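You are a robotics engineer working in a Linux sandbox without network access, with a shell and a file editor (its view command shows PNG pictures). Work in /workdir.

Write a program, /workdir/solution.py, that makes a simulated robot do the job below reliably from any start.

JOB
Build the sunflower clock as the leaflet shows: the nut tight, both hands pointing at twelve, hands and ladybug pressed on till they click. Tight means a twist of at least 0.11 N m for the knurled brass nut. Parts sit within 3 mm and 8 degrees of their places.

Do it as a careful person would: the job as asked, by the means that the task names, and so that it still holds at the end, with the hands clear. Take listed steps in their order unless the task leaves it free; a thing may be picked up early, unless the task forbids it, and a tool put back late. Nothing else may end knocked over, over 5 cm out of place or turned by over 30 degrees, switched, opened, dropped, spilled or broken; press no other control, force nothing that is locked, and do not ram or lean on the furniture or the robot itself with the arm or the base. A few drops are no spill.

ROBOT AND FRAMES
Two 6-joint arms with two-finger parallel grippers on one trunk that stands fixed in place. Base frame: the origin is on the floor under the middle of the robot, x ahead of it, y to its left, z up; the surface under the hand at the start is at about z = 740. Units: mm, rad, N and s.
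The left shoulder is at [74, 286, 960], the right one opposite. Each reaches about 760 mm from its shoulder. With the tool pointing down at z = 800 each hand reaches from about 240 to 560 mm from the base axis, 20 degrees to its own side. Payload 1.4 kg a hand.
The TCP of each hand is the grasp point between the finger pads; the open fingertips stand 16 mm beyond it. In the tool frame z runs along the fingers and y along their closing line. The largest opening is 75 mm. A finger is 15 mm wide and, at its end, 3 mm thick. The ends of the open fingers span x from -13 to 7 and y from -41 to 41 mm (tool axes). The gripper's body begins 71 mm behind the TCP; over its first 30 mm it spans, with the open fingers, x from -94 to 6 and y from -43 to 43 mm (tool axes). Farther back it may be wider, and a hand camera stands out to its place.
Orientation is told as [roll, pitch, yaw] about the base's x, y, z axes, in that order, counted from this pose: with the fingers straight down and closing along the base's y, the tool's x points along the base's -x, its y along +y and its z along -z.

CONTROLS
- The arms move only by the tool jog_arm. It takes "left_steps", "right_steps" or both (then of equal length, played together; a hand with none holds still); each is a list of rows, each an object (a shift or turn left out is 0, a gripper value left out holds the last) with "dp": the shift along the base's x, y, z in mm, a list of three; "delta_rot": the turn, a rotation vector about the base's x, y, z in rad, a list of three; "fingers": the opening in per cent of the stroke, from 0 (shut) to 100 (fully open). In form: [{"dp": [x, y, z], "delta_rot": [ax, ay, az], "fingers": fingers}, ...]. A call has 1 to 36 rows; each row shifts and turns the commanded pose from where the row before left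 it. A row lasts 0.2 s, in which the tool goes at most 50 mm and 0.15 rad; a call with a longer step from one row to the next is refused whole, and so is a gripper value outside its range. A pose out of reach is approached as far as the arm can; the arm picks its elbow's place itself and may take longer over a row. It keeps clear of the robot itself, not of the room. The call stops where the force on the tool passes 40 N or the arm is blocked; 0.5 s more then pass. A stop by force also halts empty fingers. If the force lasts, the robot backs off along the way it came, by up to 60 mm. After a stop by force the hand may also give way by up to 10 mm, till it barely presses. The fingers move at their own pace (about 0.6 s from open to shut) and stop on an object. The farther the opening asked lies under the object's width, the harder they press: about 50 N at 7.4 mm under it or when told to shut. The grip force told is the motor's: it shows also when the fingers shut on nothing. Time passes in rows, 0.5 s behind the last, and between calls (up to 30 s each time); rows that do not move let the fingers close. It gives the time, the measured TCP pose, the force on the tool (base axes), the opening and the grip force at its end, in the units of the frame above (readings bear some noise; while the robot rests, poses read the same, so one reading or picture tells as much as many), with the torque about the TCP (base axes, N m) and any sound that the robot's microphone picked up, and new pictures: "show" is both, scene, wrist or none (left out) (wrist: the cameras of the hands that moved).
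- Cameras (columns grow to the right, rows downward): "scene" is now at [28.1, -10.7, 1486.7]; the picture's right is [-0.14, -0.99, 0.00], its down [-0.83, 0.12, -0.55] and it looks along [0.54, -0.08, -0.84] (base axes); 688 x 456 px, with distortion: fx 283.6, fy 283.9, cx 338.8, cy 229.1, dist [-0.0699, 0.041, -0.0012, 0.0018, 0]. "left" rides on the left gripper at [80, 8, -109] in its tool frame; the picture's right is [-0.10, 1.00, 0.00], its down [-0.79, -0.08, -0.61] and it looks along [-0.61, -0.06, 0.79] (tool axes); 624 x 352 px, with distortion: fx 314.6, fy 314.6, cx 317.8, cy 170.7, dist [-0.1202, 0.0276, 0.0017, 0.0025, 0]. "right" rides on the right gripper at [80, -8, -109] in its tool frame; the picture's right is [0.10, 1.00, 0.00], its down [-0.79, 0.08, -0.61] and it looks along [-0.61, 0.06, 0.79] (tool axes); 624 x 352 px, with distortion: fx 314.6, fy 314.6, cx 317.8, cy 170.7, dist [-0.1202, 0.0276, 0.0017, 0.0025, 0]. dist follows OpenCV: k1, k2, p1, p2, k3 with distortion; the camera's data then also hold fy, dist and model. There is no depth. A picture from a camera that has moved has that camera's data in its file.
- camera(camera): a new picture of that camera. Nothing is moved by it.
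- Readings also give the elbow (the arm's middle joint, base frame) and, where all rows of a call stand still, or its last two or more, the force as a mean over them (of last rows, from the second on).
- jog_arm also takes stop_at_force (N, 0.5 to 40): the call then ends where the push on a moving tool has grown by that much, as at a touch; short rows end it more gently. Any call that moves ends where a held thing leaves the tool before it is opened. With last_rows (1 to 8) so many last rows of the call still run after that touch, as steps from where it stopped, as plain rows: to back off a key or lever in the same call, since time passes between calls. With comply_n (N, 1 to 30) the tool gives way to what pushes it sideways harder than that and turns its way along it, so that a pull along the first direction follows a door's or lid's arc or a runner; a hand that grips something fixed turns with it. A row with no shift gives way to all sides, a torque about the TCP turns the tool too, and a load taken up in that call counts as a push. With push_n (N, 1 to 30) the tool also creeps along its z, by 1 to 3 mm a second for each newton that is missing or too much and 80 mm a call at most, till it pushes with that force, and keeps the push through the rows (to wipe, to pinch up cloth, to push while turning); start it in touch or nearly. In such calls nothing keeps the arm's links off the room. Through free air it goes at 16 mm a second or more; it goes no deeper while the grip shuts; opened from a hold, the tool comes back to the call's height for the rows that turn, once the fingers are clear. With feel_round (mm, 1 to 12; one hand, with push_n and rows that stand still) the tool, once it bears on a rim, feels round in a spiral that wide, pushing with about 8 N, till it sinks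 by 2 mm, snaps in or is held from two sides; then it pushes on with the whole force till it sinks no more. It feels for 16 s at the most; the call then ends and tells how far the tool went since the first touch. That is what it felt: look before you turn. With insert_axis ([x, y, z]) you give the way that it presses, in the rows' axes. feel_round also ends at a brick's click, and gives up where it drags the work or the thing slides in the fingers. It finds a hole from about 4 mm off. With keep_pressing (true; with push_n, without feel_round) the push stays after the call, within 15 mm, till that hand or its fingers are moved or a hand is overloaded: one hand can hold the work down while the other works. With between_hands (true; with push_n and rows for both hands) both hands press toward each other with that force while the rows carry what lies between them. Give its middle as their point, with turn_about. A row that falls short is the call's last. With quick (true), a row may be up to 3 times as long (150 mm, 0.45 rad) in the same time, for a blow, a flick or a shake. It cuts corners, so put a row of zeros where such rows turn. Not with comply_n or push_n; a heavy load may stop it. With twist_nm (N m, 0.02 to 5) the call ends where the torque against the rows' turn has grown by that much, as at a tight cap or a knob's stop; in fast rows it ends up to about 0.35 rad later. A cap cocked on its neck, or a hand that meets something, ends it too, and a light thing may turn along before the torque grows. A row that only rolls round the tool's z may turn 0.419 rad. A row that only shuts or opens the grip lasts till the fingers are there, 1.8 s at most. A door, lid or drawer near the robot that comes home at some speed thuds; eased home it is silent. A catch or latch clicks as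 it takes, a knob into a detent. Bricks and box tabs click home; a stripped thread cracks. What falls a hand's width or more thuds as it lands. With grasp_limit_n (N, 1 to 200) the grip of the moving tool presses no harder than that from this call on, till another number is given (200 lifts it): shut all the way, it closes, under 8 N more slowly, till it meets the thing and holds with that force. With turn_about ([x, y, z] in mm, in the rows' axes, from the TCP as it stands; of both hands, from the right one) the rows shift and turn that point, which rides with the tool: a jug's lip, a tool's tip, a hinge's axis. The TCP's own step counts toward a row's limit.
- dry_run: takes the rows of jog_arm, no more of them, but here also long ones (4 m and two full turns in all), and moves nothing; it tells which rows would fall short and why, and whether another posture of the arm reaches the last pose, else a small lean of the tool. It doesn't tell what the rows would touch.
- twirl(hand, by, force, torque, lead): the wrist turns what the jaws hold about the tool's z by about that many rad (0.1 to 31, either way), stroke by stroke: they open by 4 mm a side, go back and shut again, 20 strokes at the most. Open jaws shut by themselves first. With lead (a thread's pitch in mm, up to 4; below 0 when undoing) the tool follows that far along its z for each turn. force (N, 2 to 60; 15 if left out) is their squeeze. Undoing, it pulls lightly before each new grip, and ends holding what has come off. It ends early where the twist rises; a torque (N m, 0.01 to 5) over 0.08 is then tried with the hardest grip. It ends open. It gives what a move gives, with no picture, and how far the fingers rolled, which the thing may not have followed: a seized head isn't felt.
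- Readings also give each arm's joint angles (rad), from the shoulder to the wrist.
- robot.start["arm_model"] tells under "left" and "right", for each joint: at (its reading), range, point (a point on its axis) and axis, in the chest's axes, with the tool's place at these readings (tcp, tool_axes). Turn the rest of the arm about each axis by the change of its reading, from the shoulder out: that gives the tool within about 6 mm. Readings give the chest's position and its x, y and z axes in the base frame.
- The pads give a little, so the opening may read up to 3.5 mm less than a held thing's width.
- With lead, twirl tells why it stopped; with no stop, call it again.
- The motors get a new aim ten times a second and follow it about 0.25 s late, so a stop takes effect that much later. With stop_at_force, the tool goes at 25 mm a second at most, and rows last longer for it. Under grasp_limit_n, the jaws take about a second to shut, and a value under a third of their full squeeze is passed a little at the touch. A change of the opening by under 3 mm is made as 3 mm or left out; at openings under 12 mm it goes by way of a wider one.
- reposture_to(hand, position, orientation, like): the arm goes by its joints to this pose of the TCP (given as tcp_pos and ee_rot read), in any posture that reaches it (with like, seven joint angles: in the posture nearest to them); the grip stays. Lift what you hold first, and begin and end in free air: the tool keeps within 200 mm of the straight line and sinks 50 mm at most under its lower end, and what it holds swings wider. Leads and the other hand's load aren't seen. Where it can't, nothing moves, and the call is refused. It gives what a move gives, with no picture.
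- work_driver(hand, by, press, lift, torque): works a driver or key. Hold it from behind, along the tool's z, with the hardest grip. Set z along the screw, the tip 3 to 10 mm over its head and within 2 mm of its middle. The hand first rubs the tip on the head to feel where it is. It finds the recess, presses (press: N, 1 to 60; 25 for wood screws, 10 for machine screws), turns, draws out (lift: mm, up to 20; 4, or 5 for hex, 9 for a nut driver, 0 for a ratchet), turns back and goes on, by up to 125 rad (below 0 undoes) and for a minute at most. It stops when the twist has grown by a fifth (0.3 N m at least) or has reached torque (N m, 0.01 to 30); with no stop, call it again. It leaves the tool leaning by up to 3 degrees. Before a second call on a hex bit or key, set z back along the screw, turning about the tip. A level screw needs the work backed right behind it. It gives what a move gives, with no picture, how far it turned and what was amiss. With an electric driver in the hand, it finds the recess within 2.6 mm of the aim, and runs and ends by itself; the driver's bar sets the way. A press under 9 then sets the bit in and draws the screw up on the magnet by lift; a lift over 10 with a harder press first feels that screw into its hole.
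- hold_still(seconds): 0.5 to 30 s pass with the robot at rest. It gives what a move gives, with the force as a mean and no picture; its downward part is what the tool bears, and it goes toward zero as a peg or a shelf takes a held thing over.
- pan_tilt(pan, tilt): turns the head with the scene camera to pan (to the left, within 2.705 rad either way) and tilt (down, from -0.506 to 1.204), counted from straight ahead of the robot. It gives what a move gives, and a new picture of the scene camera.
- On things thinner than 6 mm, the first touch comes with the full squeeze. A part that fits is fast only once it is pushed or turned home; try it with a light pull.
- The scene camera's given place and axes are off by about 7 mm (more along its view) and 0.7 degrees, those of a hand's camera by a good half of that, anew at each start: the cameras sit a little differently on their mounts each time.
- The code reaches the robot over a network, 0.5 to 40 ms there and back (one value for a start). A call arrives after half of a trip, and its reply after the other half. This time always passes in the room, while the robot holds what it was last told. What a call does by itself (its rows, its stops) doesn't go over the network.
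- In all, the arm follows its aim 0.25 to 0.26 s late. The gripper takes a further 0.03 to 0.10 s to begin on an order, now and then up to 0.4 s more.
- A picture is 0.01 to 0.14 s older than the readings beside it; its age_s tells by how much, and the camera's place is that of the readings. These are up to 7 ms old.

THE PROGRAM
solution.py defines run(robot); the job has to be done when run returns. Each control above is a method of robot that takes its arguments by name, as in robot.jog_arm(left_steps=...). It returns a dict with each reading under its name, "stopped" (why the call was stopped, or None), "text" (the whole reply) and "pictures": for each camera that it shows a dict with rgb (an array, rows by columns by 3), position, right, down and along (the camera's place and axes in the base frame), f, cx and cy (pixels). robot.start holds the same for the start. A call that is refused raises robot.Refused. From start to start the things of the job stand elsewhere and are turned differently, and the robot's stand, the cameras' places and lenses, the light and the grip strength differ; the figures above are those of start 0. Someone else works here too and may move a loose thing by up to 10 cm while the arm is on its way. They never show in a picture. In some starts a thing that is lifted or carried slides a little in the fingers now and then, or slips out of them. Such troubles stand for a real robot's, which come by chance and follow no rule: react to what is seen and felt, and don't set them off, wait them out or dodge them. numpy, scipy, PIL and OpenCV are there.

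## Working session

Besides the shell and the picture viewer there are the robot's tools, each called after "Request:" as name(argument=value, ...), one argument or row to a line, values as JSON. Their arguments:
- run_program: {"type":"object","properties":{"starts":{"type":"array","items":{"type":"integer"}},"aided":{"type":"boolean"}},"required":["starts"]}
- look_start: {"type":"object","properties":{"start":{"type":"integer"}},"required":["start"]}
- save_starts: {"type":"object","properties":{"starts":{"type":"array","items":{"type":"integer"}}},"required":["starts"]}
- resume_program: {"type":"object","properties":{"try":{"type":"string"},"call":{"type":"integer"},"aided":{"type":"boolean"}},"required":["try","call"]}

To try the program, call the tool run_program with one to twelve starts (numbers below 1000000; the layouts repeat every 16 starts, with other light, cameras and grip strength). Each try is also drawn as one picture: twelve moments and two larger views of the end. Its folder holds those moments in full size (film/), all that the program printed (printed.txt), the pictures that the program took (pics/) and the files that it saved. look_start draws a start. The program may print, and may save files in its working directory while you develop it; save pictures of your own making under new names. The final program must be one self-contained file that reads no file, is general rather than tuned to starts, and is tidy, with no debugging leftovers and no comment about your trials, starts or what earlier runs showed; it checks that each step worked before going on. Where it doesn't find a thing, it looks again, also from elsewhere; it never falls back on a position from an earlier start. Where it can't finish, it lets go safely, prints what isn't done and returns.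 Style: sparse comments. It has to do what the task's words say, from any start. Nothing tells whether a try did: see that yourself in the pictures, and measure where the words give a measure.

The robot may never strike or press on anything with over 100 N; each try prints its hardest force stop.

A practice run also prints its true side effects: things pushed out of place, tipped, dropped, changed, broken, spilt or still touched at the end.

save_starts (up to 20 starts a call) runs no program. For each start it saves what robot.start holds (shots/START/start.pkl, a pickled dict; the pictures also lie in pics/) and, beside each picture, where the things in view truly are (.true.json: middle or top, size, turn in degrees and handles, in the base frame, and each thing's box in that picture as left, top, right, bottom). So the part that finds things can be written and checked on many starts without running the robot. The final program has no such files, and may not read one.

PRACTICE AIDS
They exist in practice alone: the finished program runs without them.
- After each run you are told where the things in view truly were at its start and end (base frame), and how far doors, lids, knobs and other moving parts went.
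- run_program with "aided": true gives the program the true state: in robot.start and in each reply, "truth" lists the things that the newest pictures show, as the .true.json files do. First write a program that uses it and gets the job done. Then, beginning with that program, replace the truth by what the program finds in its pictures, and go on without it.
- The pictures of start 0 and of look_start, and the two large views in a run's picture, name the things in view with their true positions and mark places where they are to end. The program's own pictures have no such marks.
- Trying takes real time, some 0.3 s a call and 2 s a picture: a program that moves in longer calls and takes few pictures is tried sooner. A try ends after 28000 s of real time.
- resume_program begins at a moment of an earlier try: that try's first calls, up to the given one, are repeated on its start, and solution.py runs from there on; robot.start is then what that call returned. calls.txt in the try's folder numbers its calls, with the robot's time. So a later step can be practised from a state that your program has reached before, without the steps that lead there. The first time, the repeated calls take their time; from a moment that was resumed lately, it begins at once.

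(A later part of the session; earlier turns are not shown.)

```bash
cd /workdir && cat src/70_hands*
```

```text
# ---------------------------------------------------------------- handling parts

class Hands(Planner):
    """The part in hand is held, and H is its pose in the tool's frame."""

    def opening(self, arm, U, width, things):
        """The widest opening that keeps the fingers well clear at the pose U."""
        rooms = {w: min(4, gap(apply(U, arm.points(w)), things)) for w in np.minimum(75, width + np.array([16, 12, 8]))}
        return float(max(rooms, key=rooms.get))

    def close_in(self, arm, U):
        """Brings the open fingers to their place; they may end too low rather than too high."""
        for n in range(5):
            arm.line(U, step=10)
            miss = (arm.T - U)[:3, 3]
            if -1.5 - n < miss[2] < 1.5 and norm(miss[:2]) < 2.7 + 0.4 * n:
                return
        if miss[2] > 2.2 or norm(miss) > 4.5:
            raise Trouble("the fingers don't get down to their place")

    def take(self, thing, way):
        """Grips the thing; gives False if it lies otherwise than planned."""
        arm, pitch, yaw = self.way = way
        G, width, planned = hold(thing.kind, pitch, yaw), HOLDS[thing.kind][yaw][2], thing.T
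        lookout = self.vantage(arm, thing.middle, [0]) if pitch < -0.6 else None
        self.travel(arm, stand_off(planned @ G) if lookout is None else lookout, min(75, width + 16), show=True)
        self.rescan(arm.view(), thing)
        self.replans += 1
        moved, turn = untwist(inv(planned @ G) @ thing.T @ G), 0.3 * self.replans
        if norm(moved[:3]) > 22 or norm(moved[3:]) > turn or not self.takes(thing, thing.T, [way]):
            return False
        opening = self.opening(arm, thing.T @ G, width, self.obstacles(thing))
        if lookout is not None:
            self.travel(arm, raised(stand_off(thing.T @ G, 22), 25))
        arm.line(stand_off(thing.T @ G, 22), step=25 if lookout is None else 8, opening=opening, show=True)
        found = self.pin_down(arm.view(), thing, thing.T)
        if found.good(0.35, 10):
            change, thing.T = abs(heading(inv(thing.T) @ found.T)), found.T
            if change > turn or change > 0.15 and not self.takes(thing, thing.T, [way]):
                return False
        elif found.total >= 10:
            self.lose(thing, "the %s isn't under the fingers")
        self.replans = 0
        self.close_in(arm, thing.T @ G)
        H = inv(arm.T) @ thing.T
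        log("   miss", untwist(G @ H) * DEG)  #D
        H[1, 3] -= (H @ G)[1, 3]
        arm.grip(0, show=True)
        if abs(arm.width - width + 1) > 3.5:
            self.lose(thing, "the fingers missed the %s")
        self.loose.remove(thing)
        self.held, self.H, thing.racked = thing, H, False
        found = self.in_hand(arm, arm.view(), (6, 4, 3, 2, 2), [2, 1, 0.3, 0.015, 0.015, 0.08])
        if found.good(0.35, 12):
            self.H = inv(arm.T) @ found.T
        return True

    def in_hand(self, arm, view, reaches, sigma, shape=None, tipped=0.0):
        """Fits the held part; sigma is about the pinch, with y along the closing line."""
        x, z, _ = HOLDS[self.held.kind][self.way[2]]
        pinch = flat(x, 0, z + 3, self.way[2])
        T = arm.T @ self.H @ pinch @ pose(R=about(1, tipped)) @ inv(pinch)
        return self.pin_down(view, self.held, T, (0,), reaches, sigma, pinch, shape)

    def has_slipped(self, arm):
        return arm.width < HOLDS[self.held.kind][self.way[2]][2] - 6

    def let_go(self, arm, lift=40):
        """Opens, rises and looks."""
        width = HOLDS[self.held.kind][self.way[2]][2] if self.held else arm.width
        near = [(s, T) for s, T in self.obstacles() if gap(apply(arm.T, arm.points(width + 3)), [(s, T)]) > 0.5]
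        self.held = None
        arm.grip(self.opening(arm, arm.T, width, near))
        arm.line(raised(arm.T, lift), show=True)

    def put_down(self, arm, T):
        thing = self.held
        self.travel(arm, raised(T, 22) @ inv(self.H), show=True)
        self.check_grip(arm, arm.view())
        path = arm.straight(arm.T, T @ inv(self.H), 8)
        self.touch(arm, path + path[-1:], 1.5)
        thing.T = levelled(arm.T @ self.H, T[2, 3])
        self.loose.append(thing)
        self.let_go(arm)
        self.rescan(arm.view(), thing)

    def touch(self, arm, path, push, **options):
        """Follows a path that may end in contact, with a push at its end."""
        why = arm.follow(path, free=False, push=np.r_[np.zeros(len(path)), push / 2, push][2:], **options)
        if why:
            raise Trouble("the %s arm was stopped: %s" % (arm.side, why))

    def check_grip(self, arm, view):
        """Takes note if the part has slid in the fingers."""
        if self.has_slipped(arm):
            raise Trouble("the %s has slipped out" % self.held.kind)
        T, P = arm.T @ self.H, self.held.shape.points
        P, shape = P[view.within(view.project(apply(T, P)))], NUT_TOP if self.held.kind == "nut" else None
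        large = self.held.kind in BRINKS
        found = self.in_hand(arm, view, (6, 4, 3, 2, 2), [1.5 + large, 0.7, 1 + 1.5 * large, 0.015, 0.03, 0.06], shape)
        if not found.good(0.85, 15):
            wide = [self.in_hand(arm, view, (16, 12, 8, 5, 3, 2, 2), [5, 0.7, 4, 0.015, 0.15, 0.15], shape)]
            tips = (0.2, -0.2) + (0.5, -0.5) * int(found.share < 0.45)
            wide += [self.in_hand(arm, view, (8, 5, 3, 2, 2), [1.5, 0.7, 1, 0.015, 0.1, 0.06], shape, a) for a in tips]
            found = max([found] + wide, key=lambda f: f.share + 0.15 * (f is found))
        shift = np.linalg.norm(view.project(apply(found.T, P)) - view.project(apply(T, P)), axis=1).mean()
        if found.good(0.5, 15) and shift > 1.5 or large and found.good(0.6, 25):
            shift > 1.5 and log("   SLID %.1f px" % shift)  #D
            self.H = inv(arm.T) @ found.T

    def regard(self, arm, far=False, others=()):
        """Brings the clock and the part in hand up to date with the newest picture."""
        view = arm.view()
        mine = [(self.held.shape, arm.T @ self.H)] if self.held else others
        clock = self.clock_in(view, [4, 4, 3, 0.015, 0.015, 0.02 + 0.03 * far], (16, 12) * far + (8, 5, 3, 2, 2), mine)
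        if clock is None:
            raise Trouble("the clock isn't where it was")
        self.clock = clock
        if self.held:
            self.check_grip(arm, view)
            if lean(self.H @ hold(self.held.kind, *self.way[1:])) > 0.35:
                raise Trouble("the %s has tipped in the fingers" % self.held.kind)
        return view

    def off(self, arm, seat):
        """The held part's pose as seen from the seat."""
        return inv(self.clock @ seat) @ arm.T @ self.H

    def hover(self, arm, seat, h):
        for _ in range(3):
            arm.line(raised(self.clock @ seat, h) @ inv(self.H), show=True)
            if self.off(arm, seat)[2, 3] > h - 4.5:
                break
        self.regard(arm)
        log("  hover", untwist(self.off(arm, seat)) * DEG)  #D

    def approach(self, arm, seat):
        """Brings the held part over its seat; gives the height above the seat of the first ledge to aim for."""
        kind = self.held.kind
        top, first = LEDGES[kind][0] - seat[2, 3], TIGHTEST.get(kind, LEDGES[kind][0]) - seat[2, 3]
        for _ in range(3):
            self.travel(arm, raised(self.clock @ seat, top + 22) @ inv(self.H), show=True)
            self.regard(arm, far=True)
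            log("  over", untwist(self.off(arm, seat)) * DEG)  #D
            if norm(self.off(arm, seat)[:2, 3]) < 12:
                break
        if arm.slack(self.clock @ seat @ inv(self.H)) <= 0:
            raise Trouble("the %s can't be brought to its seat as it is held" % kind)
        self.hover(arm, seat, top + 7)
        if first < top:
            self.hover(arm, seat, first + 5)
        return first

    def sink(self, arm, seat, level, push=0.0):
        """Lowers the part straight toward a height above its seat; gives the height that it gets to."""
        path = arm.straight(arm.T, raised(arm.T, min(-0.5, level - self.off(arm, seat)[2, 3])), 5)
        self.touch(arm, path + path[-1:] * bool(push), push)
        return self.off(arm, seat)[2, 3]

    def descend(self, arm, seat, aim, ledges, floor):
        """Lowers the part gently past the ledges; gives the one that it comes to stand on and where, or None."""
        within = 0.45 if self.held.kind in SNAPS else 0.7
        for _ in range(3):
            if self.off(arm, seat)[2, 3] < ledges[0] + 3:
                arm.follow([arm.joints - np.eye(6)[1] * 0.01])
            turn = arm.aim_at(self.H, self.clock @ seat @ flat(*aim, ledges[0]), within)
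            self.touch(arm, [arm.joints + np.eye(6)[1] * (turn + 0.004)], 0)
            log("  aimed", aim, untwist(self.off(arm, seat)) * DEG)  #D
            if norm(self.off(arm, seat)[:2, 3] - aim) < 1.6 or self.off(arm, seat)[2, 3] < ledges[0] - 2.8:
                break
        for ledge in ledges:
            height = self.sink(arm, seat, ledge - 3.5)
            stood = self.off(arm, seat)[:3, 3]
            if height > ledge - 2.5 and self.sink(arm, seat, ledge - 1, 3.0) > ledge - 3.3:
                return ledge, stood
        height = self.sink(arm, seat, floor, 2.5)
        ledge = min(ledges + [floor + (self.held.kind in SNAPS)], key=lambda z: abs(z - height))
        return (ledge if ledge in ledges else None), stood

    def insert(self, arm, seat, floor=0.0):
        """Lowers the held part into its seat; where it comes to stand on a ledge, tries again close by."""
        kind, sight = self.held.kind, unit((inv(self.H) @ arm.mount)[:2, 2])
        seat = seat @ flat(*-LOOMING.get(kind, 0) * sight, 0)
        first, ledges = self.approach(arm, seat), [z - seat[2, 3] for z in LEDGES[kind]]
        spots = np.array(list(itertools.product(np.arange(-3, 3.1, 0.25), repeat=2)))
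        close = np.linalg.norm(spots[:, None] - spots, axis=2) < 0.75
        chance = np.exp(-0.5 * (spots @ sight) ** 2 - (spots @ [-sight[1], sight[0]]) ** 2)
        for _ in range(5 if kind == "nut" else 12):
            arm.clicked = False
            below = [z for z in ledges if z <= max(first, self.off(arm, seat)[2, 3] + 1.3)]
            ledge, stood = self.descend(arm, seat, spots[(close @ chance).argmax()], below, floor)
            log("  landed", ledge, stood, untwist(self.off(arm, seat)) * DEG, arm.reply[arm.side + "_contact_force"], arm.clicked)  #D
            if norm(self.off(arm, seat)[:2, 3]) > 8:
                break
            if kind == "dial" and ledge in (None, ledges[-1]):
                if self.turn_in(arm, seat):
                    return
            elif ledge is None and (self.press_home(arm, seat) if kind in SNAPS else kind == "nut" or self.bed_in(arm, seat)):
                return
            elif ledge is not None:
                first = min(ledges, key=lambda z: abs(z - stood[2]))
                T = arm.T @ self.H
                ray = (T - arm.T @ arm.mount)[:3, 3]
                self.H = inv(arm.T) @ pose(ray * np.clip(0.7 * (first - stood[2]), -2.5, 2.5) / ray[2]) @ T
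            chance *= np.where(np.linalg.norm(spots - stood[:2], axis=1) < (1.8 if kind == "nut" else 0.75), 0.25, 1)
            arm.bear(arm.T, 0, rows=1)
            self.hover(arm, seat, first + 6)
        raise Trouble("the %s doesn't go into its seat" % kind)

    def bed_in(self, arm, seat):
        """Presses the part down lightly, and sees that it has gone down and not merely tipped in the fingers."""
        if self.held.kind in BRINKS and self.off(arm, seat)[2, 3] > 2.2:
            return False
        self.sink(arm, seat, 0, 4.0)
        arm.bear(arm.T, 0, rows=1, show=True)
        before = self.H
        self.check_grip(arm, arm.view())
        log("  bedded", untwist(self.off(arm, seat)) * DEG)  #D
        return self.off(arm, seat)[2, 3] < 4.5 and lean(inv(before) @ self.H) < 0.17

    def turn_in(self, arm, seat):
        """Turns the dial to and fro till its pin drops in."""
        for swing in (0, 0.05, 0.11, 0.2):
            turns = np.r_[np.arange(0, swing, 0.015), np.arange(swing, -swing, -0.015), np.arange(-swing, 0, 0.03), 0]
            path = [arm.chain.ik(self.clock @ seat @ flat(0, 0, 0, a) @ inv(self.H)) for a in turns]
            if swing:
                arm.follow(path, free=False, push=2.5)
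                log("  turned", untwist(self.off(arm, seat)) * DEG)  #D
            if self.off(arm, seat)[2, 3] < 2.5:
                self.sink(arm, seat, 0, 4.0)
                arm.bear(arm.T, 0, rows=1)
                self.built = [(s, seat_of(s, T) if "petal" in KINDS[s] else T) for s, T in self.built]
                return True
        return False

    def press_home(self, arm, seat):
        """Presses till the part clicks, if it still points the right way."""
        arm.jog([{}], show=True)
        self.regard(arm)
        log("  poised", untwist(self.off(arm, seat)) * DEG)  #D
        if abs(heading(self.off(arm, seat))) > 0.09 and not arm.clicked:
            return False
        T = arm.T
        for force in (12, 17, 23, 30):
            if not arm.clicked and arm.slack(T, arm.width, force) > 0:
                arm.bear(T, force)
                log("  press", force, arm.reply[arm.side + "_contact_force"], arm.clicked, (arm.T - T)[:3, 3])  #D
        arm.bear(raised(T, -1.0 * arm.clicked), 0)
        return arm.clicked

    def settled(self, view, kind, seat, others):
        """The best fit of a part about its seat, with its pose on the clock, and whether it sits there."""
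        shape, sigma, reaches = SHAPES[kind], [1, 1, 0.7, 0.02, 0.06, 0.06], (6, 4, 3, 2, 2)
        if kind == "nut":
            shape, sigma, reaches = NUT_TOP, [0.7, 0.7, 4, 0.02, 0.02, 0.01], (9,) + reaches
        elif kind in SNAPS:
            sigma = [1, 1, 0.3, 0.02, 0.02, 0.1]
        x = BRINKS.get(kind, 0)
        brink = pose((x, 0, 3.5 * (kind == "nut")))
        starts = [(pose(R=about(1, a)), sigma) for a in ((0.12, 0, 0.26) if x else (0,))]
        if x:
            starts.append((pose((7 - x, 0, 5), about(1, 0.35)) @ pose((x - 7, 0, 0)), [2, 1, 2, 0.04, 0.08, 0.06]))
        elif kind in SNAPS:
            starts += [(flat(0, 0, 0, a), sigma) for a in (0.14, -0.14, 0.28, -0.28)]
        fits = [refine(view, [(shape, pose((-x, 0, 0)))], self.clock @ seat @ brink @ T, s, others, reaches) for T, s in starts]
        found = max(fits, key=lambda f: f.share + 0.04 * (f is fits[0]) - 0.15 * (lean(inv(self.clock) @ f.T) > 0.33))
        E = inv(self.clock @ seat @ brink) @ (ladybug_heading(view, found.T, 0.45) if kind == "ladybug" else found.T)
        log("  settled %s %s %d" % (kind, " ".join("%.2f" % f.share for f in fits), found.total), untwist(E) * DEG)  #D
        sits = norm(E[:2, 3]) < 2.8 and abs(E[2, 3]) < (7 if kind == "nut" else 3) and lean(E) < 0.33
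        sits &= kind in SNAPS or abs(heading(E)) < 0.14
        found.T = seat @ brink @ (pose(R=E[:3, :3]) if sits and kind != "nut" else E) @ pose((-x, 0, 0))
        return found, sits

    def seated(self, view, kind, seat):
        """The part's pose on the clock if the picture shows it in its seat (the nut: on its thread), else None."""
        found, sits = self.settled(view, kind, seat, [(s, self.clock @ T) for s, T in self.built])
        return found.T if sits and found.good({"movement": 0.3, "nut": 0.25}.get(kind, 0.4), 12) else None

    def inspect(self, view):
        """Notes how the petals and leaves droop; the seat of one that has left it counts as open again."""
        for entry in [(s, T) for s, T in self.built if KINDS[s] in BRINKS]:
            rest = [(s, T) for s, T in self.built if T is not entry[1]]
            kind, seat = KINDS[entry[0]], seat_of(*entry)
            found, sits = self.settled(view, kind, seat, [(s, self.clock @ T) for s, T in rest])
            if sits and found.good(0.6, 20):
                self.built = rest + [(entry[0], found.T)]
            elif found.total > 45 and (found.share < 0.25 or not sits and found.share > 0.8):
                self.built, self.lost = rest, apply(self.clock @ seat, entry[0].middle)
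                self.open[kind].append(seat)
                raise Trouble("one %s has left its seat" % kind)

    def tick_off(self, kind, seat, T):
        self.built.append((NUT_TOP if kind == "nut" else SHAPES[kind], seat if kind in ("movement", "dial") else T))
        self.open[kind] = [s for s in self.open[kind] if not np.array_equal(s, seat)]
        self.failures.clear()

    def install(self, arm, seat):
        kind = self.held.kind
        self.insert(arm, seat)
        self.lost, self.placed = apply(self.clock @ seat, SHAPES[kind].middle), kind
        self.let_go(arm)
        for _ in range(2):
            view = self.regard(arm, kind == "dial", [(SHAPES[kind], self.clock @ seat)])
            if (T := self.seated(view, kind, seat)) is not None:
                self.tick_off(kind, seat, T)
                return self.inspect(view) if kind in BRINKS else None
            arm.line(raised(arm.T, 30), show=True)
        raise Trouble("the %s isn't in its seat" % kind)

    def slide(self, way, goal):
        """Slides the clock over the table by its movement."""
        arm, pitch, yaw = way
        G, planned = SEATS["movement"][0] @ hold("movement", pitch, yaw), self.clock
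        self.travel(arm, stand_off(planned @ G), 68, show=True)
        self.regard(arm, far=True)
        if norm((self.clock - planned)[:2, 3]) > 15:
            return
        arm.line(stand_off(self.clock @ G, 22), show=True)
        self.regard(arm)
        self.close_in(arm, self.clock @ G)
        arm.grip(0)
        start, H = levelled(self.clock, self.clock[2, 3]), inv(arm.T) @ self.clock
        n = math.ceil(max(norm((goal - start)[:2, 3]) / 8, abs(wrap(heading(goal) - heading(start))) / 0.06))
        arm.follow([arm.chain.ik(T @ inv(H)) for T in between(start, levelled(goal, start[2, 3]), n)], free=False, push=1.5)
        arm.bear(arm.T, 0, rows=1)
        self.clock = levelled(arm.T @ H, start[2, 3])
        self.let_go(arm)
        self.inspect(self.regard(arm, far=True))

    def twist_on(self, arm):
        """The moment with which the nut resists a clockwise turn, friction included."""
        axis = arm.T[:3, 2]
        return float(np.array(arm.reply[arm.side + "_moment"]) @ axis / axis[2])

    def is_tight(self, arm, idle):
        """Whether several readings agree on a twist well over what the nut needs."""
        readings = [self.twist_on(arm) - idle]
        while len(readings) < 5 and np.mean(readings) > TIGHT:
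            arm.jog([{}])
            readings.append(self.twist_on(arm) - idle)
        log("  twist", np.array(readings) * 100, arm.clicked)  #D
        return np.mean(readings) > TIGHT + 0.06

    def screw(self, arm, pitch):
        """Runs the nut down its thread stroke by stroke, and tightens it."""
        seat, G = SEATS["nut"][0], hold("nut", pitch, 0)
        low, high = self.stroke(arm, pitch, self.clock)
        idle, careful, run = [0.04], 0, 0.0

        def at(yaw, h=0.0):
            return flat(*(self.clock @ seat)[:3, 3], yaw) @ raised(G, h)

        def path(a, b, step, h=0.0):
            return [arm.chain.ik(at(yaw, h)) for yaw in np.linspace(a, b, max(1, math.ceil(abs(b - a) / step)) + 1)[1:]]

        def now():
            return (low + high) / 2 + wrap(heading(arm.T @ inv(G)) - (low + high) / 2)

        while run < 80:
            back = arm.straight(arm.T, at(now(), 10), 10) + path(now(), high, 0.14, 10) + [arm.chain.ik(at(high, 9))]
            arm.glide(back, opening=42, show=True)
            self.regard(arm)
            self.seated(arm.view(), "nut", seat)  #D
            self.close_in(arm, at(high))
            arm.grip(0)
            if abs(arm.width - 24.7) > 3.5:
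                break
            while now() - low > 0.25:
                start = now()
                if careful:
                    arm.follow(path(start, start - 0.15, 0.04) + [arm.chain.ik(at(start - 0.15))] * 2, free=False, push=8.0)
                    log("  slow %.2f %.3f" % (run, start - now()), "lead %.3f" % (arm.chain.ik(arm.aim) - arm.q)[5])  #D
                    if self.is_tight(arm, np.median(idle)):
                        arm.bear(at(now()), 0, rows=2)
                        return self.let_go(arm)
                    careful = careful - 1 if self.twist_on(arm) - np.median(idle) < TIGHT else 3
                elif arm.follow(path(start, low, 0.14), free=False, push=4.0, twist_nm=0.14):
                    careful = 3
                    log("  stop %.1f %.2f" % (run + start - now(), self.twist_on(arm)), arm.reply["stopped"][:30] if arm.reply["stopped"] else "")  #D
                else:
                    careful = 3 * (self.twist_on(arm) - np.median(idle) > TIGHT)
                    idle.append(self.twist_on(arm))
                    log("  stroke %.1f %.2f" % (run + start - now(), self.twist_on(arm)), (inv(at(now())) @ arm.T)[:3, 3])  #D
                run += max(0.1, start - now())
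                if run > 80:
                    break
            arm.bear(at(now()), 0, rows=1)
            arm.grip(42)
        self.threaded, self.lost = False, apply(self.clock, seat[:3, 3])
        raise Trouble("the nut doesn't take the thread")
```

```bash
cd /workdir && cat src/45_arm* src/40_kin* src/30_parts*
```

```text
LEVER = np.array([420.0, 420.0, 300.0, 240.0, 170.0, 60.0])
WRIST = np.array([0, 0, 0, 1, 1, 1])


class Trouble(Exception):
    """A step went wrong and has to be begun anew."""


def tool_pose(reply, side):
    return pose(reply[side + "_tcp_pos"], Rotation.from_euler("xyz", reply[side + "_ee_rot"]).as_matrix() @ DOWN)


def stance(p, yaw, pitch=0.0):
    return pose(p, about(2, yaw) @ about(1, pitch) @ DOWN)


class Arm:
    """q is what the motors read, and aim is the pose that they are taken to be heading for.

    Other poses are true ones: they allow for an offset of each joint and a shift of the whole arm."""

    def __init__(self, robot, side):
        self.robot, self.side = robot, side
        self.chain = Chain(robot.start["arm_model"][side], np.array(robot.start["chest position"]))
        self.aim, self.doubt = tool_pose(robot.start, side), 0.5
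        self.offset, self.shift, self.wear = np.zeros(6), np.zeros(3), np.ones(6)
        self.play, self.lag, self.pushing, self.clicked = 0.003, 0.0, 0.0, False
        self.parked, self.calibrated, self.wall = False, False, 500.0
        self.q = self.chain.ik(tool_pose(robot.start, side))
        self.take(robot.start)
        self.mount = self.find_mount(robot.start["pictures"][side])

    def find_mount(self, pic):
        view = View(pic)
        given = inv(view.T) @ tool_pose(self.reply, self.side)
        hand = [(gripper(self.side, round(self.width, 1)), HERE)]
        found = fit(view, hand, given, [6, 4, 6, 0.005, 0.005, 0.005], reaches=(30, 25, 15, 10, 8, 5, 3, 2))
        return inv(found.T if found.good(0.4, 60) else given)

    def take(self, reply):
        q = self.chain.ik(pose(self.shift) @ tool_pose(reply, self.side))
        self.lag = float(np.clip(self.lag + (q[0] - self.q[0]) / self.play, -1, 1))
        self.reply, self.q, self.width = reply, q, reply[self.side + "_width"]
        self.clicked |= any(sound in str(reply.get("heard")) for sound in ("snap", "click"))

    def likely_shift(self, offset):
        """The shift that goes with these offsets, since the tool's place is read rightly at the arm's rest pose."""
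        rest = self.chain.ik(stance(self.chain.base + [320, 0, 940], 0))
        return (self.chain.fk(rest) - self.chain.fk(rest + offset))[:3, 3]

    def correct(self, offset, shift):
        self.chain.base, self.aim = self.chain.base + shift - self.shift, pose(shift - self.shift) @ self.aim
        self.offset, self.shift = offset, shift

    @property
    def joints(self):
        return self.q + self.offset - np.eye(6)[0] * self.play * self.lag

    @property
    def T(self):
        return self.chain.fk(self.joints)

    def toward(self, T):
        """True joints for T, as far as the arm follows without tilting the tool."""
        return self.chain.ik(T, 0.5 + self.offset[2])

    def friction(self, q):
        """By how much each joint trails its aim; the shoulder does so the more, the farther the arm reaches."""
        reach = norm((self.chain.fk(q)[:3, 3] - self.chain.base)[:2])
        return np.array([4.5, 0.031 * reach, 6.0, 3.5, 4.0, 3.5]) * 1e-3 * self.wear

    def bearing(self, p):
        return math.atan2(p[1] - self.chain.base[1], p[0] - self.chain.base[0])

    def points(self, opening):
        return gripper_points(self.side, float(min(75, math.ceil(opening))))

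    def slack(self, T, opening=40, push=0.0):
        """How freely the arm takes the pose T; below zero it can't, or meets the wall or the plate that it stands on."""
        q = self.chain.ik(T) - self.offset
        slack = self.chain.slack(q)
        if slack > 0 and T[0, 3] < 345:
            aim = self.chain.fk(q + self.chain.flex(q, -UP * push) if push else q)
            P = np.vstack([apply(U, self.points(opening)) for U in (T, pose(-self.shift) @ aim)])
            if ((P[:, 0] < 168) & (P[:, 2] < 854) & (np.abs(P[:, 1]) < 490)).any():
                return -1.0
        if slack > 0 and T[1, 3] > self.wall - 330:
            wrist = apply(T, [[-45, 0, -140], [-45, 0, -250]])
            if max(apply(T, self.points(opening))[:, 1].max() + 25, wrist[:, 1].max() + 75) > self.wall:
                return -1.0
        return slack

    def view(self):
        view = View(self.reply["pictures"][self.side], self.T @ self.mount)
        view.hand = [(gripper(self.side, round(self.width, 1)), inv(self.mount))]
        return view

    def jog(self, rows, show=False, **options):
        self.parked = False
        try:
            self.take(self.robot.jog_arm(**{self.side + "_steps": rows}, show="wrist" if show else "none", **options))
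        except self.robot.Refused as refusal:
            raise Trouble("a move was refused: %s" % refusal) from None
        why = self.reply["stopped"] or next((key for key in self.reply if "out of reach" in key), None)
        if why:
            self.aim, self.doubt, self.pushing = self.chain.fk(self.q), 1.0, 0.0
        return why

    def grip(self, opening, show=False):
        self.jog([{"fingers": min(100.0, opening / 0.75)}] + [{}] * show, show)

    def follow(self, path, opening=None, show=False, free=True, push=0.0, **options):
        """Runs through true joint angles, a row each, leading every joint by its friction and the push down.

        Gives why it was stopped; in free air a stop is trouble."""
        q0, steps = self.q, np.diff(np.vstack([self.joints, path]), axis=0)
        rows, way, lag, pushes = [], np.zeros(6), self.lag, np.broadcast_to(push, len(path))
        total, aim = np.abs(steps.sum(0)) * LEVER, self.aim
        for k, goal in enumerate(path):
            ahead = steps[k:k + 3].sum(0)
            way = np.where((np.abs(ahead) * LEVER > 0.3) | ((way == 0) & (total > 0.15)), np.sign(ahead), way)
            lag = way[0] or lag
            wanted = goal - self.offset + np.eye(6)[0] * self.play * lag
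            lead = way * self.friction(goal) + (self.chain.flex(goal, -UP * pushes[k]) if pushes[k] else 0)
            T = self.chain.fk(np.clip(wanted + lead, self.chain.low, self.chain.high))
            longest = 49 if free else 10
            n = math.ceil(max(norm(T[:3, 3] - aim[:3, 3]) / longest, norm(rotvec(T[:3, :3] @ aim[:3, :3].T)) / 0.148, 1))
            for left in range(n, 0, -1):
                dp = ((T[:3, 3] - aim[:3, 3]) / left).round(1)
                turn = (rotvec(T[:3, :3] @ aim[:3, :3].T) / left).round(4)
                aim = pose(aim[:3, 3] + dp, rot(turn) @ aim[:3, :3])
                rows.append({"dp": dp.tolist(), "delta_rot": turn.tolist()})
        if opening is not None:
            rows[0]["fingers"] = min(100.0, opening / 0.75)
        rows += [{}] * show
        for k in range(0, len(rows), 36):
            why = self.jog(rows[k:k + 36], show and k + 36 >= len(rows), **options)
            if why and free:
                raise Trouble("the %s arm was stopped: %s" % (self.side, why))
            if why:
                return why
        self.aim, self.pushing = aim, pushes[-1]
        if free:
            lead, friction = self.chain.ik(aim) - self.q, self.friction(self.q)
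            went = np.where(way == 0, np.sign(self.q - q0), way)
            moved = (self.q - q0) * went > 0.003
            error = lead - np.where(moved, went * friction, np.clip(lead, -friction, friction))
            self.aim = self.chain.fk(self.q + lead - error * self.doubt)
            if self.doubt < 1:
                self.wear = np.clip(self.wear + 0.1 * np.clip(error * way / friction, -0.7, 0.7), 0.5, 1.8)
            self.doubt = 1.0 if self.doubt == 1 and not moved[:4].all() else 0.5
        return None

    def straight(self, A, B, step=25.0):
        shift, turn = B[:3, 3] - A[:3, 3], rotvec(B[:3, :3] @ A[:3, :3].T)
        n = math.ceil(max(norm(shift) / step, norm(turn) / 0.1, 250 * abs(self.toward(B) - self.toward(A))[2] / step))
        return [self.toward(pose(A[:3, 3] + shift * s, rot(turn * s) @ A[:3, :3])) for s in np.arange(1, n + 1) / max(n, 1)]

    def arc(self, A, B):
        """From A to B by way of the joints, without sinking under the straight line or swinging out to the wall."""
        a, b = self.toward(A), self.toward(B)
        n = math.ceil(max(np.abs(b - a).max() / 0.135, abs(b[0] - a[0] - b[5] + a[5]) / 0.135,
                          (np.abs(b - a) * LEVER)[[0, 2]].max() / 42, norm(B[:3, 3] - A[:3, 3]) / 42, 1))
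        path = []
        for s in np.arange(1, n + 1) / n:
            q = a + (b - a) * s
            P = self.chain.fk(q)
            P[2, 3] = A[2, 3] + (B[2, 3] - A[2, 3]) * s
            P[1, 3] = min(P[1, 3], max(A[1, 3], B[1, 3], self.wall - 200))
            level = self.toward(P)
            path.append(level if self.chain.slack(level - self.offset) > 0 else q)
        return path

    def glide(self, path, **options):
        """Follows a path and eases into its end."""
        path = [self.joints] + path
        return self.follow(path[1:-1] + [0.3 * path[max(-2, -len(path))] + 0.7 * path[-1], path[-1]], **options)

    def line(self, T, step=25.0, **options):
        return self.glide(self.straight(self.T, T, step), **options)

    def trimmed(self, H, goal):
        """Joints that bring what is held at H to the goal's place and heading, with the turret and elbow at rest."""
        def miss(q):
            E = inv(goal) @ self.chain.fk(q) @ H
            return np.r_[E[:3, 3], heading(E)]

        q, moves = self.joints, np.eye(6)[[1, 3, 4, 5]]
        for _ in range(3):
            J = np.array([miss(q + 1e-4 * d) - miss(q) for d in moves]).T / 1e-4
            q = q - np.linalg.solve(J, miss(q)) @ moves
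        return q

    def aim_at(self, H, goal, within):
        """Sets the wrist so that the shoulder alone will lower what is held at H to the goal; gives that last turn."""
        for _ in range(5):
            error = self.trimmed(H, goal) - self.joints
            reach = np.abs(error * WRIST * LEVER)
            if reach.max() < within:
                break
            self.follow([self.joints + error * (reach > within / 2)])
        return max(0.0, (self.trimmed(H, goal) - self.joints)[1])

    def bear(self, T, force, rows=4, **options):
        """Stays at the pose T, in touch, and changes the push down."""
        pushes = np.r_[np.linspace(self.pushing, force, rows + 1)[1:], force]
        return self.follow([self.chain.ik(T)] * len(pushes), free=False, push=pushes, **options)


# ---------------------------------------------------------------- the arms

JOINTS = [0, 1, 3, 4, 5, 6]
STIFFNESS = np.array([80.0, 80.0, 80.0, 10.0, 10.0, 10.0])


def about(axis, a):
    c, s = math.cos(a), math.sin(a)
    return np.array([[[1, 0, 0], [0, c, -s], [0, s, c]], [[c, 0, s], [0, 1, 0], [-s, 0, c]],
                     [[c, -s, 0], [s, c, 0], [0, 0, 1]]][axis])


class Chain:
    """Kinematics in closed form: a turret, three parallel pitch joints, a yaw joint and a roll joint."""

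    def __init__(self, model, chest):
        # The left arm counts its turret, yaw and roll the other way round.
        sign, middle = np.array([1, 0, 0, 0, 1, 1]) * (model["axis"][0][2] - 1) + 1, np.eye(6)[4] * math.pi / 2
        q, *stops = (np.c_[model["at"], model["range"]][JOINTS].T - middle) * sign + middle
        self.low, self.high = np.sort(stops, axis=0)
        P, roll = np.array(model["point"])[JOINTS] + chest, unit(np.array(model["axis"][-1]))
        self.base = P[0] * [1, 1, 0]
        wrist = P[5] + roll * (roll @ (P[4] - P[5]))
        plane = (np.vstack([P[1:4], wrist]) - self.base) @ about(2, q[0])
        spots = plane[:, 2] + 1j * plane[:, 0]
        self.shoulder = spots[0]
        self.links = np.diff(spots) * np.exp(-1j * np.cumsum(q[1:4]))
        self.tool = np.eye(4)
        axes = Rotation.from_matrix(np.array(model["tool_axes"]).T).as_matrix()
        self.tool = inv(self.fk(q)) @ pose(np.array(model["tcp"]) + chest, axes)
        self.flange = inv(self.tool)

    def fk(self, q):
        w = self.shoulder + self.links @ np.exp(1j * np.cumsum(q[1:4]))
        turret = about(2, q[0])
        R = turret @ about(1, q[1] + q[2] + q[3]) @ about(0, q[4] - math.pi / 2) @ about(2, q[5])
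        return pose(self.base + turret @ [w.imag, 0, w.real], R) @ self.tool

    def ik(self, T, bend=0.25):
        """The joints for T; if the elbow would bend less than this, for T drawn in on the level."""
        W = T @ self.flange
        x, y, z = W[:3, 3] - self.base
        turret = math.atan2(y, x)
        R = about(2, -turret) @ W[:3, :3]
        pitch = math.atan2(R[0, 2], R[2, 2]) % (2 * math.pi)
        upper, fore, hand = self.links
        d = z + 1j * math.hypot(x, y) - self.shoulder - hand * cmath.exp(1j * pitch)
        span = abs(upper + fore * cmath.exp(1j * bend))
        d = complex(d.real, min(d.imag, math.sqrt(max(0.0, span ** 2 - d.real ** 2))))
        cosine = (abs(d) ** 2 - abs(upper) ** 2 - abs(fore) ** 2) / (2 * abs(upper) * abs(fore))
        elbow = math.acos(min(1.0, max(-1.0, cosine))) - cmath.phase(fore / upper)
        lift = cmath.phase(d / (upper + fore * cmath.exp(1j * elbow)))
        yaw = math.pi / 2 - math.asin(min(1.0, max(-1.0, R[1, 2])))
        return np.array([turret, lift, elbow, pitch - lift - elbow, yaw, math.atan2(R[1, 0], R[1, 1])])

    def flex(self, q, force):
        """How far the motors' aim must lead for the tool to push with this force."""
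        p = self.fk(q)[:3, 3]
        return np.array([(self.fk(q + d)[:3, 3] - p) @ force for d in np.eye(6) * 1e-3]) / STIFFNESS

    def slack(self, q):
        """How far q is from the joints' stops and from the stretched arm."""
        return min((q - self.low).min(), (self.high - q).min(), (q[2] - 0.45) / 4)


# ---------------------------------------------------------------- the kit
# Each part's origin is on its underside, under its hole; x points to twelve or to its tip.

DECK, PEG_TOP, PEG_RING, BUG_PIN = 16.0, 27.0, 68.0, -172.0
RAIL, DIAL_STAND = 18.0, 24.0


def mirrored(half):
    half = np.array(half, float)
    return np.vstack([half * [1, -1], half[::-1]])


def keyed(half, cut):
    return np.array([[-half, -half], [half, -half], [half, half - cut], [half - cut, half], [-half, half]])


def rod(radius, z0, z1, bevel=0.0, x=0.0, n=16):
    return prism(circle(radius, n, (x, 0)), z0, z1, bevel)


def back_shape():
    boards = [circle(86.2, 48), rect(-183.4, -80, -10.4, 10.4), rect(-155.4, -134.6, -29.3, 29.3)]
    pegs = [turned(rect(-7, 7, -3, 3) + [PEG_RING, 0], k * math.pi / 6) for k in range(12)]
    pegs += [rect(-4.1, 4.1, -4.1, 4.1) + [-145, y] for y in (19, -19)]
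    return Shape([("green", prism(b, 0, DECK, 0.4)) for b in boards]
                 + [("wood", prism(p, DECK, PEG_TOP, 0.9)) for p in pegs]
                 + [("pin", rod(2.6, DECK, 37, 0.6, 44, 10)), ("pin", rod(3, DECK, 23.5, 0.6, BUG_PIN, 12))])


def movement_shape():
    return Shape([("black", prism(keyed(28.2, 14.1), 0, 22, 1)), ("pin", rod(5.05, 22, 46.9, 0.8)),
                  ("white", rod(3.2, 46.9, 56.4, 0.4)), ("pin", rod(1.7, 56.4, 64.6, 0.6, n=10))])


def petal_shape(colour):
    half = [(-11.9, 7.9), (5, 11.8), (16.7, 15.6), (26.4, 16.5), (37.1, 13.4), (47.5, 7), (54.4, 1.6)]
    return Shape([(colour, prism(mirrored(half), 0, 13.8, 1.8))],
                 [(colour, ring(rect(-7.25, 7.25, -3.2, 3.2), 13.8), "hole")])


def leaf_shape():
    half = [(-10.1, 8), (3.9, 11.5), (17.7, 17), (28, 18.1), (39.7, 14.5), (50.9, 7.5), (58.2, 1.7)]
    return Shape([("leaf", prism(mirrored(half), 0, 14, 1.8))],
                 [("leaf", ring(rect(-4.35, 4.35, -4.35, 4.35), 14), "hole")])


def dial_shape():
    return Shape([("brown", rod(78.2, 0, 5, 0.5, n=48)), ("brown", rod(20.5, 5, 14.7, n=24))],
                 [("brown", ring(circle(5.5, 16), 14.7), "hole")])


def nut_shape(foot):
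    return Shape([("brass", rod(12.85, foot, 8.5, 0.5, n=24))], [("brass", ring(circle(5.1, 16), 8.5), "hole")], 1.2)


def hand_shape(colour, hub, hole, blade):
    return Shape([(colour, rod(hub, 0, 8.5, n=24)), (colour, prism(mirrored(blade), 0, 1.5))],
                 [(colour, ring(circle(hole, 12), 8.5), "hole")], 1.2)


def ladybug_shape():
    dome = [ring(circle(10.6 * math.cos(a)), 7.8 + 8.6 * math.sin(a)) for a in (0, 0.35, 0.7, 1.05, 1.35)]
    head = [ring(circle(4.4 * math.cos(a), 12, (9.8, 0)), 5 + 4.4 * math.sin(a)) for a in (-1.2, -0.6, 0, 0.6, 1.2)]
    return Shape([("red", [ring(circle(10.6), 0)] + dome), ("black", head)], step=1.2)


def rack_shape():
    rails = [prism(rect(x - 2.7, x + 2.7, -58.5, 58.5), 7.7, RAIL) for x in (0, 33.3)]
    return Shape([("wood", p) for p in [prism(rect(-19.5, 78.3, -60.7, 60.7), 0, 7.7)] + rails])


SHAPES = {
    "back": back_shape(), "movement": movement_shape(), "orange petal": petal_shape("orange"),
    "yellow petal": petal_shape("yellow"), "leaf": leaf_shape(), "dial": dial_shape(), "nut": nut_shape(0),
    "hour hand": hand_shape("white", 7.9, 2.95, [(7, 2.65), (29, 5.4), (43, 0.95)]),
    "minute hand": hand_shape("red", 7.6, 1.7, [(7, 2.5), (45.2, 3.65), (66.5, 0.7)]),
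    "ladybug": ladybug_shape(), "rack": rack_shape(),
}
# On the dial the nut's side mirrors the brown, and only its top shows.
NUT_TOP = nut_shape(7.7)
SPOTS = np.array([(x, s * y, z) for x, y, z in ((3.3, 3.75, 15.5), (-1.9, 7.1, 14.4), (-6.85, 3.25, 14.4)) for s in (1, -1)])
STAND = Shape([("wood", rod(58, 0, 5)), ("wood", rod(36, 5, DIAL_STAND))])
LEAFLET = Shape([("white", [ring(rect(0, 220, -215, 215), 0), ring(rect(110, 115, -215, 215), 280)])], step=100)
ON_RACK = {"nut": flat(0, -44, RAIL), "hour hand": flat(0, 0, RAIL), "minute hand": flat(0, 42, RAIL)}


def petal_seat(hour):
    return flat(0, 0, 0, -hour * math.pi / 6) @ flat(PEG_RING, 0, DECK)


# The leaflet's steps: each kind with its seats on the back.
SEATS = {
    "movement": [flat(0, 0, 8)],
    "orange petal": [petal_seat(h) for h in range(12) if h % 3 == 0],
    "yellow petal": [petal_seat(h) for h in range(12) if h % 3],
    "leaf": [flat(-145, 19 * s, DECK, s * math.pi / 2) for s in (1, -1)],
    "dial": [flat(0, 0, 31)],
    "nut": [flat(0, 0, 46.8)],
    "hour hand": [flat(0, 0, 56.6)],
    "minute hand": [flat(0, 0, 65.8)],
    "ladybug": [flat(BUG_PIN, 0, DECK)],
}

KINDS = {NUT_TOP: "nut", **{shape: kind for kind, shape in SHAPES.items()}}


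def seat_of(shape, T):
    return min(SEATS[KINDS[shape]], key=lambda seat: norm((seat - T)[:3, 3]))


# Heights at which a part that is off its mark comes to stand on its way down.
LEDGES = {
    "movement": [DECK], "orange petal": [PEG_TOP], "yellow petal": [PEG_TOP], "leaf": [PEG_TOP],
    "dial": [72.6, 64.4, 54.9, 37], "nut": [72.6, 64.4], "hour hand": [72.6, 64.4], "minute hand": [72.6],
    "ladybug": [23.5],
}
TIGHTEST = {"dial": 54.9, "nut": 64.4}
# Small bright parts look this much nearer to the hand's camera than they are.
LOOMING = {"nut": 1.2, "hour hand": 0.6, "minute hand": 0.6, "ladybug": 0.6}
THREAD_START, TIGHT = 53.9, 0.11
# The push that has to be at hand for the parts that click on.
SNAPS = {"hour hand": 33, "minute hand": 33, "ladybug": 26}

ENDS, SIDES = (0, math.pi), (math.pi / 2, -math.pi / 2)
ANY = tuple(k * math.pi / 6 for k in range(12))
ALONG = tuple(a + b for a in ENDS for b in (0, 0.55, -0.55))
ASKEW = tuple(a + b for a in ENDS for b in (0.85, -0.85))


def holds(yaws, x, z, width):
    """For each heading to take a part by: where the fingertips go (along x, above the underside) and its width there."""
    return dict.fromkeys(yaws, (x, z, width))


PETAL_HOLDS = {**holds(ENDS, 25, 2.5, 33), **holds(SIDES, 21.25, 2.5, 66.3)}
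HOLDS = {
    "movement": holds(ANY[::3], 0, 10.5, 56.4), "orange petal": PETAL_HOLDS, "yellow petal": PETAL_HOLDS,
    "leaf": {**holds(ENDS, 26, 2.5, 36), **holds(SIDES, 24.05, 2.5, 68.3)}, "dial": holds(ANY, 0, 7, 41.5),
    "nut": holds(ANY, 0, 2.5, 25.7), "hour hand": holds(ALONG, 0, 2, 15.8), "minute hand": holds(ALONG, 0, 2, 15.5),
    "ladybug": {**holds(ALONG, 0, 3.5, 21), **holds(ASKEW, 0.5, 2, 22), **holds(SIDES, 1.8, 1.5, 24.5)},
}
# Petals and leaves droop over the board's edge, this far from their holes.
BRINKS = {"orange petal": 18.0, "yellow petal": 18.0, "leaf": 10.0}
```

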